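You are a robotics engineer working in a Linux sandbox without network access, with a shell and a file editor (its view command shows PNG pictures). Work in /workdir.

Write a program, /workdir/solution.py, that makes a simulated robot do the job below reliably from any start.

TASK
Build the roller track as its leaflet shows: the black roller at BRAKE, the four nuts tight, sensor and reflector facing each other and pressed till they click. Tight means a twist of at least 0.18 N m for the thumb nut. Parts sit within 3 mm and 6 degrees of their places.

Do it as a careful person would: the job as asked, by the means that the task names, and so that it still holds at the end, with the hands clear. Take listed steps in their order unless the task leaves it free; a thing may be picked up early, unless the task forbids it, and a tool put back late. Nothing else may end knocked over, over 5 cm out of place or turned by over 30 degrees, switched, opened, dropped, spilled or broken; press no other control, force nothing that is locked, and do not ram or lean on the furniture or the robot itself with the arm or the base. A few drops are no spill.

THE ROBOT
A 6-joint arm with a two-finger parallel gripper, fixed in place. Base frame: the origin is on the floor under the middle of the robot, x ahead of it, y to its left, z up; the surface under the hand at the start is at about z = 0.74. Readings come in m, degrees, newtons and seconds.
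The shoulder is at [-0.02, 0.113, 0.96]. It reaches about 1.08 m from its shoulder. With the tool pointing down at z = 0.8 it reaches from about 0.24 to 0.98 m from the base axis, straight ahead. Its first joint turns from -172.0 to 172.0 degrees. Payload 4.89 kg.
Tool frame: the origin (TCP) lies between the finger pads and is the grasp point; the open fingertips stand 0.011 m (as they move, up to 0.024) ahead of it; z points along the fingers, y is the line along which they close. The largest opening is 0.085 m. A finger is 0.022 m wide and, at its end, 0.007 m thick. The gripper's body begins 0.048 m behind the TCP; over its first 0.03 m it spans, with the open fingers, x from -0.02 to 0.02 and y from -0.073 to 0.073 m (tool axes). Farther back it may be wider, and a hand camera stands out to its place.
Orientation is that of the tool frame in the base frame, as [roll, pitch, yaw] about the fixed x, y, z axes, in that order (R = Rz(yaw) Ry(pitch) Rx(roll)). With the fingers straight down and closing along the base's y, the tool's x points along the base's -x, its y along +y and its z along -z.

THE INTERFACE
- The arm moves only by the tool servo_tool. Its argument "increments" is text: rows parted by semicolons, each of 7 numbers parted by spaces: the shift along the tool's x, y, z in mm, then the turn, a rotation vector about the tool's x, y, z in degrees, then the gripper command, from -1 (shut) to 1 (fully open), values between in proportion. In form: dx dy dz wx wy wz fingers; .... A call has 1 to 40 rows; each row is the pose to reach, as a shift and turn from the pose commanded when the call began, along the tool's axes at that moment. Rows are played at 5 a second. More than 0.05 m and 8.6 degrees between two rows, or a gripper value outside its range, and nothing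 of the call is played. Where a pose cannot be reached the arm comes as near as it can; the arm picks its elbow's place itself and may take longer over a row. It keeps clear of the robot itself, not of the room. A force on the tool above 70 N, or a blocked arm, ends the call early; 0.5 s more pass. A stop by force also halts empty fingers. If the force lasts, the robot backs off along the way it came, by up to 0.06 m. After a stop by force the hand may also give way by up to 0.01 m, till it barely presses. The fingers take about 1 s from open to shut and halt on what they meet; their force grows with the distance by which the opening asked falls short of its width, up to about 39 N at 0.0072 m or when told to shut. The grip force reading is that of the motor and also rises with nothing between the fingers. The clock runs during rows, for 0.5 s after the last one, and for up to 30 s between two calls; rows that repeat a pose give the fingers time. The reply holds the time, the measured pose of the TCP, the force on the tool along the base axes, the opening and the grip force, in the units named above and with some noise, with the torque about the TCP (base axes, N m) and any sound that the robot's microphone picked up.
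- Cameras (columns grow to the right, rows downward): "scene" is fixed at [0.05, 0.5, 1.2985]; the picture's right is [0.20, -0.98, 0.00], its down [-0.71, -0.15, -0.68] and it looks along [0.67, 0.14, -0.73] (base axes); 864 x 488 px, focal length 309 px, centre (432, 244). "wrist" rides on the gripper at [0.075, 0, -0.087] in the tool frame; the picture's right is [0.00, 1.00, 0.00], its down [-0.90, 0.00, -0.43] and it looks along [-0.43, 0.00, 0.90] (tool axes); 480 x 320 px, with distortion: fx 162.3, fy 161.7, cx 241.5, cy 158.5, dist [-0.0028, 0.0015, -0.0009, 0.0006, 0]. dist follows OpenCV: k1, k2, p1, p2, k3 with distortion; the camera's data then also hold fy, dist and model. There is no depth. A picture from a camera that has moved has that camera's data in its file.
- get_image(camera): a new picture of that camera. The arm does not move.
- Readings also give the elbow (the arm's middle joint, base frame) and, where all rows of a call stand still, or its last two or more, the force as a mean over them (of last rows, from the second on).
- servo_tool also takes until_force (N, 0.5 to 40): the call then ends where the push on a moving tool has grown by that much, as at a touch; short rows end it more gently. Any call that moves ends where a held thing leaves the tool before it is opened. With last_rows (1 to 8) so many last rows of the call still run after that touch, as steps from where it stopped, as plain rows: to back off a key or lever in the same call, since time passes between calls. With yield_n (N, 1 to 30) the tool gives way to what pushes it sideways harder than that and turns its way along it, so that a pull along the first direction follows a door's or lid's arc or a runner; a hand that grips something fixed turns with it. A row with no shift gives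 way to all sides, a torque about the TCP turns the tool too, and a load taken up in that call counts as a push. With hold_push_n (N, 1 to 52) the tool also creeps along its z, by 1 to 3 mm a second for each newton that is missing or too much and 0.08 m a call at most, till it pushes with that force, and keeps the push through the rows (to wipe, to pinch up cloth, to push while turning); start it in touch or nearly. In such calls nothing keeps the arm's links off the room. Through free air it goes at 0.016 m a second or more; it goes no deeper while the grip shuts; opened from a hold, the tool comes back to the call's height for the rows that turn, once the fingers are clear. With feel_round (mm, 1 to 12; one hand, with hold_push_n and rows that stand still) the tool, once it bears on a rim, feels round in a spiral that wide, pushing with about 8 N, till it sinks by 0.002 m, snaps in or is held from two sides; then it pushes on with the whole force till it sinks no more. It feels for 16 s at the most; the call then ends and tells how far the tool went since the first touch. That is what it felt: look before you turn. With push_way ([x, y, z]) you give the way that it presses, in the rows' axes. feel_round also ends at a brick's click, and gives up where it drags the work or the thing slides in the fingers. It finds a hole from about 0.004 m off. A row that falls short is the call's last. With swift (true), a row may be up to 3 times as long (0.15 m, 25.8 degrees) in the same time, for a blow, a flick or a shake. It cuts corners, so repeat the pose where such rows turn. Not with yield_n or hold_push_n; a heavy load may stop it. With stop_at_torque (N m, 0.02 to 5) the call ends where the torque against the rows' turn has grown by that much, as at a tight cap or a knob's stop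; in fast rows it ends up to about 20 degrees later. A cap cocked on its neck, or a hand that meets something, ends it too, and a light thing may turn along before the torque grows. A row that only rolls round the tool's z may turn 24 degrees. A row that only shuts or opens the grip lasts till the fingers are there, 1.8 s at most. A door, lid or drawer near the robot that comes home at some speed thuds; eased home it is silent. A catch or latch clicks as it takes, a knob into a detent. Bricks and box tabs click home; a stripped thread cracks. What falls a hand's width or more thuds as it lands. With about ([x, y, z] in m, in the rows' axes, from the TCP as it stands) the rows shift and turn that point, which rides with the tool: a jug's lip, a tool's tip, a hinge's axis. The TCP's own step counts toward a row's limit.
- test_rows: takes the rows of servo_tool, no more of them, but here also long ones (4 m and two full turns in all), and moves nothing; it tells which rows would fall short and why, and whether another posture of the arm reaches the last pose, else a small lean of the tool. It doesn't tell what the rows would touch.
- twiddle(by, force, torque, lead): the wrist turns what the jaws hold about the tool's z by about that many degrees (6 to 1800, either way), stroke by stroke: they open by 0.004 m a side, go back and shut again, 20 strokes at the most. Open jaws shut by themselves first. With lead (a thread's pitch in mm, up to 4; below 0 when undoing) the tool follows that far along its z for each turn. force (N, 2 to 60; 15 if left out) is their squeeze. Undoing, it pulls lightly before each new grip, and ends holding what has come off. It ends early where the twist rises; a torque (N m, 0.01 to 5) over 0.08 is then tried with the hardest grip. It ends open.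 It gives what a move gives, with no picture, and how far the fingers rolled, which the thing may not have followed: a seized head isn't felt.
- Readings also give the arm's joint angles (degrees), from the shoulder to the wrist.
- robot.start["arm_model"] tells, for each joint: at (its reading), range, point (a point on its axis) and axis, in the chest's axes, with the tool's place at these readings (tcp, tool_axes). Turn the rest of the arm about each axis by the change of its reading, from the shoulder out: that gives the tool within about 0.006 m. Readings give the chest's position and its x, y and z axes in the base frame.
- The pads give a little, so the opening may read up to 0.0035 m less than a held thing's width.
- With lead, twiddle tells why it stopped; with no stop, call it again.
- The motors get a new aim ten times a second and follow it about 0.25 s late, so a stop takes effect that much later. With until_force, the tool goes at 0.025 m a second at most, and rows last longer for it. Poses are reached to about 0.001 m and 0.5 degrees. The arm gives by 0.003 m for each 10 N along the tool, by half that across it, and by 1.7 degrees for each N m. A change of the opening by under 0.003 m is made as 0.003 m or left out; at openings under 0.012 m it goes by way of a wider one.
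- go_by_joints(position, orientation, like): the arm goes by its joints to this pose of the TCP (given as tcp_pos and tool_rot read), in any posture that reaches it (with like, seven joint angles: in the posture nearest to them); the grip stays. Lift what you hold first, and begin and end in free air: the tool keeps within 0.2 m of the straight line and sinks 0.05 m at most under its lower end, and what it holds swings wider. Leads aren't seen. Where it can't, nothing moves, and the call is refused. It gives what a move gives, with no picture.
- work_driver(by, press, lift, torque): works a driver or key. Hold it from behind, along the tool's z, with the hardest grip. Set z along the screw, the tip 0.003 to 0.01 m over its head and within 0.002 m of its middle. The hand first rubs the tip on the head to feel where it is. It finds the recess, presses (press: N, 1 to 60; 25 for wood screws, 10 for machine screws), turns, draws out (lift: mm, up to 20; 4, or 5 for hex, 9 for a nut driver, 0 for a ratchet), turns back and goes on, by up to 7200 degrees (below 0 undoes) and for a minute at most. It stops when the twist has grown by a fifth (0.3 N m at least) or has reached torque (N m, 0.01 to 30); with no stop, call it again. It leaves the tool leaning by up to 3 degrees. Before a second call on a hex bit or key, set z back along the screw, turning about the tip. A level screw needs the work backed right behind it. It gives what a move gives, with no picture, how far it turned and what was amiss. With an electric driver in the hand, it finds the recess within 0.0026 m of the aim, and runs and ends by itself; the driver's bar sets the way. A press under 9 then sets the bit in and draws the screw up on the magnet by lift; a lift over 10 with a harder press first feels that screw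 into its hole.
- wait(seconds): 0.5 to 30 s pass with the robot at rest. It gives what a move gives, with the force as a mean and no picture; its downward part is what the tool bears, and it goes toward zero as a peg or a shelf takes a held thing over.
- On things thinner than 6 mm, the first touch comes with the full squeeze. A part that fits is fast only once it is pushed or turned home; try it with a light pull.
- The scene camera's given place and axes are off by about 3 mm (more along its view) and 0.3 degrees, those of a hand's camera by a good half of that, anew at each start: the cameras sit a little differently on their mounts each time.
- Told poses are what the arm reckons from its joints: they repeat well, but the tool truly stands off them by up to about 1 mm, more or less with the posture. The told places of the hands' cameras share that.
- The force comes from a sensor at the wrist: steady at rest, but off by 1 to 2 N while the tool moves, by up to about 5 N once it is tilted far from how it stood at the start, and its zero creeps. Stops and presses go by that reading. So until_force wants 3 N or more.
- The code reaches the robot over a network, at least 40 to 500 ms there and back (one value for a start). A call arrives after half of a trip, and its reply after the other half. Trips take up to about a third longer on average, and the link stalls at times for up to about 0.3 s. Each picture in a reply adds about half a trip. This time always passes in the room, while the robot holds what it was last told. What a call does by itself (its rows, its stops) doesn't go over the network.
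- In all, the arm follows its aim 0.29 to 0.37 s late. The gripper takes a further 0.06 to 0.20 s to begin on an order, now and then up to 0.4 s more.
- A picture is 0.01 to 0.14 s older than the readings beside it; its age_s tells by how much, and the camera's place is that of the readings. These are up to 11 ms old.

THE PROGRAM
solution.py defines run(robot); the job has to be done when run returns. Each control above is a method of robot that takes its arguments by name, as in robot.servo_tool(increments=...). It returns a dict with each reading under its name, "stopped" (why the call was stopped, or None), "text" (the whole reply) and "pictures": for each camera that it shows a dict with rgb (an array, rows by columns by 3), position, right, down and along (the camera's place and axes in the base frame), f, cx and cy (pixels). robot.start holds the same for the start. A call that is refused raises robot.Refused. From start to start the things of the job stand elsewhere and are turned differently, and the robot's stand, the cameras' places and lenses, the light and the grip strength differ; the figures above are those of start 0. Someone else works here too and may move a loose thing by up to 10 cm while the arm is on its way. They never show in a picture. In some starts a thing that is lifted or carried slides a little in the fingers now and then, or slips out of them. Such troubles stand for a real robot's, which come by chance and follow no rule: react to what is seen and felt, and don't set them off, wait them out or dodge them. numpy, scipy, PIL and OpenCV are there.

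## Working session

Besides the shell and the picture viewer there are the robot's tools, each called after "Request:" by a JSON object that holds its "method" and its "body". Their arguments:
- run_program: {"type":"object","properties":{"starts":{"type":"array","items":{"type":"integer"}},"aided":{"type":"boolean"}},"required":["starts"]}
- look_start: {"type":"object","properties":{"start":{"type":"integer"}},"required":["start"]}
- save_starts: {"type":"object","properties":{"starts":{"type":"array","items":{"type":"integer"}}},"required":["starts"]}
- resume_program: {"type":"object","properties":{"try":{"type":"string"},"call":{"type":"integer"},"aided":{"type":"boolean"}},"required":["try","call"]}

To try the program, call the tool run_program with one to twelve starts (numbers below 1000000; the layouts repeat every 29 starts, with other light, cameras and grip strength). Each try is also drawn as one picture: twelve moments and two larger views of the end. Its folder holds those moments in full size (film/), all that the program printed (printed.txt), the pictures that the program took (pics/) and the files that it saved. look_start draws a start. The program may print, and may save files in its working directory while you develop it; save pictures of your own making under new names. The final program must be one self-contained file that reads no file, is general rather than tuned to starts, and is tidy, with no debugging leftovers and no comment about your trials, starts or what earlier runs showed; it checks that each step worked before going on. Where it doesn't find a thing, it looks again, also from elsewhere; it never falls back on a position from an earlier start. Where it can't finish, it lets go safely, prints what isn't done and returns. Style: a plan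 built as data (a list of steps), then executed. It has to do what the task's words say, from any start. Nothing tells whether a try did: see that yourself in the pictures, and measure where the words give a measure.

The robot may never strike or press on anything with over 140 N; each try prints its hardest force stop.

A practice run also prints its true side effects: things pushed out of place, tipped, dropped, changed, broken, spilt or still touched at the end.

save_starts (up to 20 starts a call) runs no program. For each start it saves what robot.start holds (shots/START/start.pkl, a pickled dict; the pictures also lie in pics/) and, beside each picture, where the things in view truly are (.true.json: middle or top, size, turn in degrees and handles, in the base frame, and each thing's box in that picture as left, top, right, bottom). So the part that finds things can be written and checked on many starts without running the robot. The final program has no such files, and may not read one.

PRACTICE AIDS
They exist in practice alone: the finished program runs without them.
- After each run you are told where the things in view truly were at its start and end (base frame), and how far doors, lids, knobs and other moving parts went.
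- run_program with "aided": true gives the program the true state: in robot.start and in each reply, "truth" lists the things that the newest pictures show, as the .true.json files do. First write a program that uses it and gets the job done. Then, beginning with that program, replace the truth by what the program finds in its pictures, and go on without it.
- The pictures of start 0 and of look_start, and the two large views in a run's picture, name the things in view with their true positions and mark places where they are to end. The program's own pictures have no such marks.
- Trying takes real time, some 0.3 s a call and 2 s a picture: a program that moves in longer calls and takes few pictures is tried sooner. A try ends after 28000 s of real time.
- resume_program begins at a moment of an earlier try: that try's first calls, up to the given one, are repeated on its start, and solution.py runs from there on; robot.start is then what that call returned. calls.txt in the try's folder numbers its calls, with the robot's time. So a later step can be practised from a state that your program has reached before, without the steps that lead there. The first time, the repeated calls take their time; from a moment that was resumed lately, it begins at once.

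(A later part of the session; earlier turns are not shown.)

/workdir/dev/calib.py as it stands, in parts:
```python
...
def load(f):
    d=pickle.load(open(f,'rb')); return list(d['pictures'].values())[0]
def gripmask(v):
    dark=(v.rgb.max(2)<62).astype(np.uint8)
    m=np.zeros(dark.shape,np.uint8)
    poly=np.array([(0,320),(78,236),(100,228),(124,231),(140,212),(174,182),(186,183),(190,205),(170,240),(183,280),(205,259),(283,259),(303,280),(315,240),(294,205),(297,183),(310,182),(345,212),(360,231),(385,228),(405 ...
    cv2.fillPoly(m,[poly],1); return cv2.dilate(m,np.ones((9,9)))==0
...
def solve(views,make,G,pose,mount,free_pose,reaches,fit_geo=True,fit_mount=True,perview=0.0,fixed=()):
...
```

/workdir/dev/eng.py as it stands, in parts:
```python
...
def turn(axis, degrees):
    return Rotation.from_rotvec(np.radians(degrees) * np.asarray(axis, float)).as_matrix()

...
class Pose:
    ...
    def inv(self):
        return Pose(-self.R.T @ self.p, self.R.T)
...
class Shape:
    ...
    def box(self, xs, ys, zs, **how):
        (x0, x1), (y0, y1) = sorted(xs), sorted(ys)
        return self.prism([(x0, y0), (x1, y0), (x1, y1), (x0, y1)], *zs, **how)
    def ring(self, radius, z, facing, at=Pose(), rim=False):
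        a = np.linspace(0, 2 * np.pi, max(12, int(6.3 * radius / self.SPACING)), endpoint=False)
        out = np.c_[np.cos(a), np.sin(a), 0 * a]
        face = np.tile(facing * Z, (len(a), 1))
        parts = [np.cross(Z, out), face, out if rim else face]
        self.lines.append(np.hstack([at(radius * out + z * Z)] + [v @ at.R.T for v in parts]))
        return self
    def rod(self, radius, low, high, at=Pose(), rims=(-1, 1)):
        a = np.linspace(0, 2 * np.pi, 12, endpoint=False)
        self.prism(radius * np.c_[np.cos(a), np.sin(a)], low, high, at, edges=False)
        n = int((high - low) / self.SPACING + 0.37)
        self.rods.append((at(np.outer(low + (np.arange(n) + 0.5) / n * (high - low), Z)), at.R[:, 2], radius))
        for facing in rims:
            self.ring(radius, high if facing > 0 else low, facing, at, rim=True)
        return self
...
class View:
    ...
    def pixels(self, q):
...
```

```bash
cd /workdir/dev; cat > t2.py <<'E'
from calib import *
import json,collections
S=collections.defaultdict(list); tabs=[]
def chroma(c):
    l=np.log(np.asarray(c,float)+8); return np.stack([l[...,0]-l[...,1],l[...,1]-l[...,2],l.mean(-1)],-1)
for s in range(32):
  d=pickle.load(open(f'../shots/{s}/start.pkl','rb'))
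  for cam in ('wrist',):
    v=View(d['pictures'][cam]); free=gripmask(v)
    c=chroma(v.smooth); m=free&(c[...,0]>.03)&(c[...,0]<.35)&(c[...,1]>.13)&(c[...,1]<.55)&(c[...,2]>4.3)
    tab=np.median(c[m],0); tabs.append(np.r_[tab,m.mean()])
    for t in json.load(open(f'../shots/{s}/pics/000_{cam}.true.json'))['things']:
        p=np.array(t['centre'])*1000; pts=[(t['name'],np.r_[p[:2],p[2] if t['tilt'] else t['foot_top_z'][1]*1000-3])]
        if t['name']=='track frame':
            F=Pose(np.r_[p[:2],740],turn(Z,t['yaw'])); pts=[('tooth',F((x,y,60))) for x in (-77,-31,15) for y in(-60,60)]+[('bar',F((0,0,24)))]
        for n,q in pts:
            u=np.round(v.pixels(v.told.inv(q))).astype(int)
            if 0<=u[0]<480 and 0<=u[1]<320 and free[u[1],u[0]]: S[n].append(c[u[1],u[0]]-tab)
    for n,q in (('floor',(300,-100,0)),):
        u=np.round(v.pixels(v.told.inv(q))).astype(int)
        if 0<=u[0]<480 and 0<=u[1]<320 and free[u[1],u[0]]: S[n].append(c[u[1],u[0]]-tab)
np.set_printoptions(precision=2,suppress=True,linewidth=160)
print('table',np.percentile(tabs,[0,50,100],axis=0).T.ravel())
for n,a in S.items(): print(n.ljust(20),len(a),*np.percentile(a,[3,50,97],axis=0).T)
# small parts
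G0,pv,mount=pickle.load(open('cal0.pkl','rb')); mount=np.array([-0.28,-0.21,-3.98,0.15,0.1,-0.02])
V=[View(load(f'/workdir/runs/005_start0/v{i:02d}.pkl')) for i in range(30)]
for v in V: v.free=gripmask(v)
def rail(g):
    s=Shape().box((-g['L'],g['L']),(-g['w'],g['w']),(0,g['h']))
    for x in (-1,1): s.ring(g['r'],g['h'],1,Pose((x*g['x'],0,0)))
    return s
fp=np.array([1,1,0,0,0,1],bool)
def go(idx,make,G,pose,fp=fp):
    vs=[V[i] for i in idx]
    G,pose,_=solve(vs,make,G,pose,mount,fp,[5,4,3],fit_geo=False,fit_mount=False)
    return solve(vs,make,G,pose,mount,fp,[3,3,2,2,2,2],fit_mount=False)
go([0,1,4,8,12,14,15,16,28],rail,dict(L=150,w=8,h=16,r=3.5,x=115),Pose((456,478,739.6),turn(Z,-42)))
go([4,22,23,19,20,21],rail,dict(L=40,w=9,h=36,r=4.5,x=25),Pose((603,167,739.6),turn(Z,43)))
def nut(g): return Shape().rod(g['r'],g['z0'],g['h']).ring(g['ri'],g['h'],1)
go([7,8,10,14,15,24,25],nut,dict(r=13,z0=5,h=15,ri=3),Pose((310,631,739.6)),np.array([1,1,0,0,0,0],bool))
def roller(g): return Shape().rod(g['r'],-g['L'],g['L'],Pose(R=turn(X,90))).rod(g['a'],-g['A'],g['A'],Pose(R=turn(X,90)))
go([7,9,26,27],roller,dict(r=15,L=50,a=3,A=66),Pose((337,845,761),turn(Z,-32)),np.array([1,1,1,0,0,1],bool))
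ims=[]
for i in (5,12,16,17,18):
    u=np.round(V[i].pixels(V[i].told.inv((584,337,751)))).astype(int); ims.append(cv2.resize(V[i].rgb[max(u[1]-35,0):u[1]+35,u[0]-38:u[0]+38],(380,350),interpolation=cv2.INTER_CUBIC))
im2=[]
for f in ('007_start3/v06','007_start3/v07','007_start5/v06','007_start5/v07','007_start5/v09'):
    im2.append(cv2.resize(load(f'../runs/{f}.pkl')['rgb'][123:193,203:279],(380,350),interpolation=cv2.INTER_CUBIC))
Image.fromarray(np.vstack([np.hstack(ims),np.hstack(im2)])).save('c.png')
E
python3 t2.py | grep -v "^res"
```

```text
table [0.03 0.1  0.16 0.14 0.2  0.26 4.87 5.05 5.42 0.08 0.21 0.3 ]
tooth                122 [-0.15 -0.14 -0.09] [-0.25 -0.22 -0.16] [-0.03  0.05  0.16]
bar                  26 [-0.13 -0.11 -0.1 ] [-0.24 -0.22 -0.19] [-0.1   0.11  0.31]
black brake roller   15 [-0.17 -0.05 -0.01] [-0.36 -0.23 -0.14] [-1.43 -1.25 -1.01]
blue roller          100 [-1.91 -1.12 -0.57] [-0.88 -0.83 -0.68] [-0.63 -0.39 -0.1 ]
guide rail           55 [-0.14 -0.09 -0.06] [-0.19 -0.16 -0.14] [0.24 0.42 0.62]
end stop             19 [0.25 0.49 0.56] [-0.05  0.24  0.46] [-0.11 -0.05  0.05]
thumb nut            71 [-0.14 -0.07  0.05] [-0.36 -0.19 -0.08] [-2.11 -1.24 -0.76]
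light sensor         27 [0.04 0.13 0.19] [0.22 0.71 1.36] [-0.53  0.02  0.16]
floor                32 [-0.14 -0.1  -0.08] [-0.21 -0.2  -0.18] [0.3  0.44 0.62]
reflector            1 [1.31 1.31 1.31] [0.02 0.02 0.02] [-0.53 -0.53 -0.53]
pose [456.76 476.44 739.6    0.     0.   -41.99] mount [-0.28 -0.21 -3.98  0.15  0.1  -0.02]
pose [456.81 476.5  739.6    0.     0.   -41.99] mount [-0.28 -0.21 -3.98  0.15  0.1  -0.02]
{'L': 149.84, 'w': 8.11, 'h': 15.74, 'r': 3.36, 'x': 114.87}
pose [603.36 165.02 739.6   -0.    -0.    42.49] mount [-0.28 -0.21 -3.98  0.15  0.1  -0.02]
pose [603.45 164.93 739.6   -0.    -0.    42.39] mount [-0.28 -0.21 -3.98  0.15  0.1  -0.02]
{'L': 39.71, 'w': 9.0, 'h': 35.62, 'r': 4.4, 'x': 25.03}
pose [310.48 629.59 739.6   -0.    -0.     0.  ] mount [-0.28 -0.21 -3.98  0.15  0.1  -0.02]
pose [310.47 629.6  739.6   -0.    -0.     0.  ] mount [-0.28 -0.21 -3.98  0.15  0.1  -0.02]
{'r': 12.86, 'z0': 5.56, 'h': 14.4, 'ri': 3.04}
pose [337.73 843.38 759.77   0.    -0.   -32.29] mount [-0.28 -0.21 -3.98  0.15  0.1  -0.02]
pose [337.63 843.21 759.97   0.    -0.   -32.17] mount [-0.28 -0.21 -3.98  0.15  0.1  -0.02]
{'r': 14.86, 'L': 49.76, 'a': 1.36, 'A': 64.76}
```

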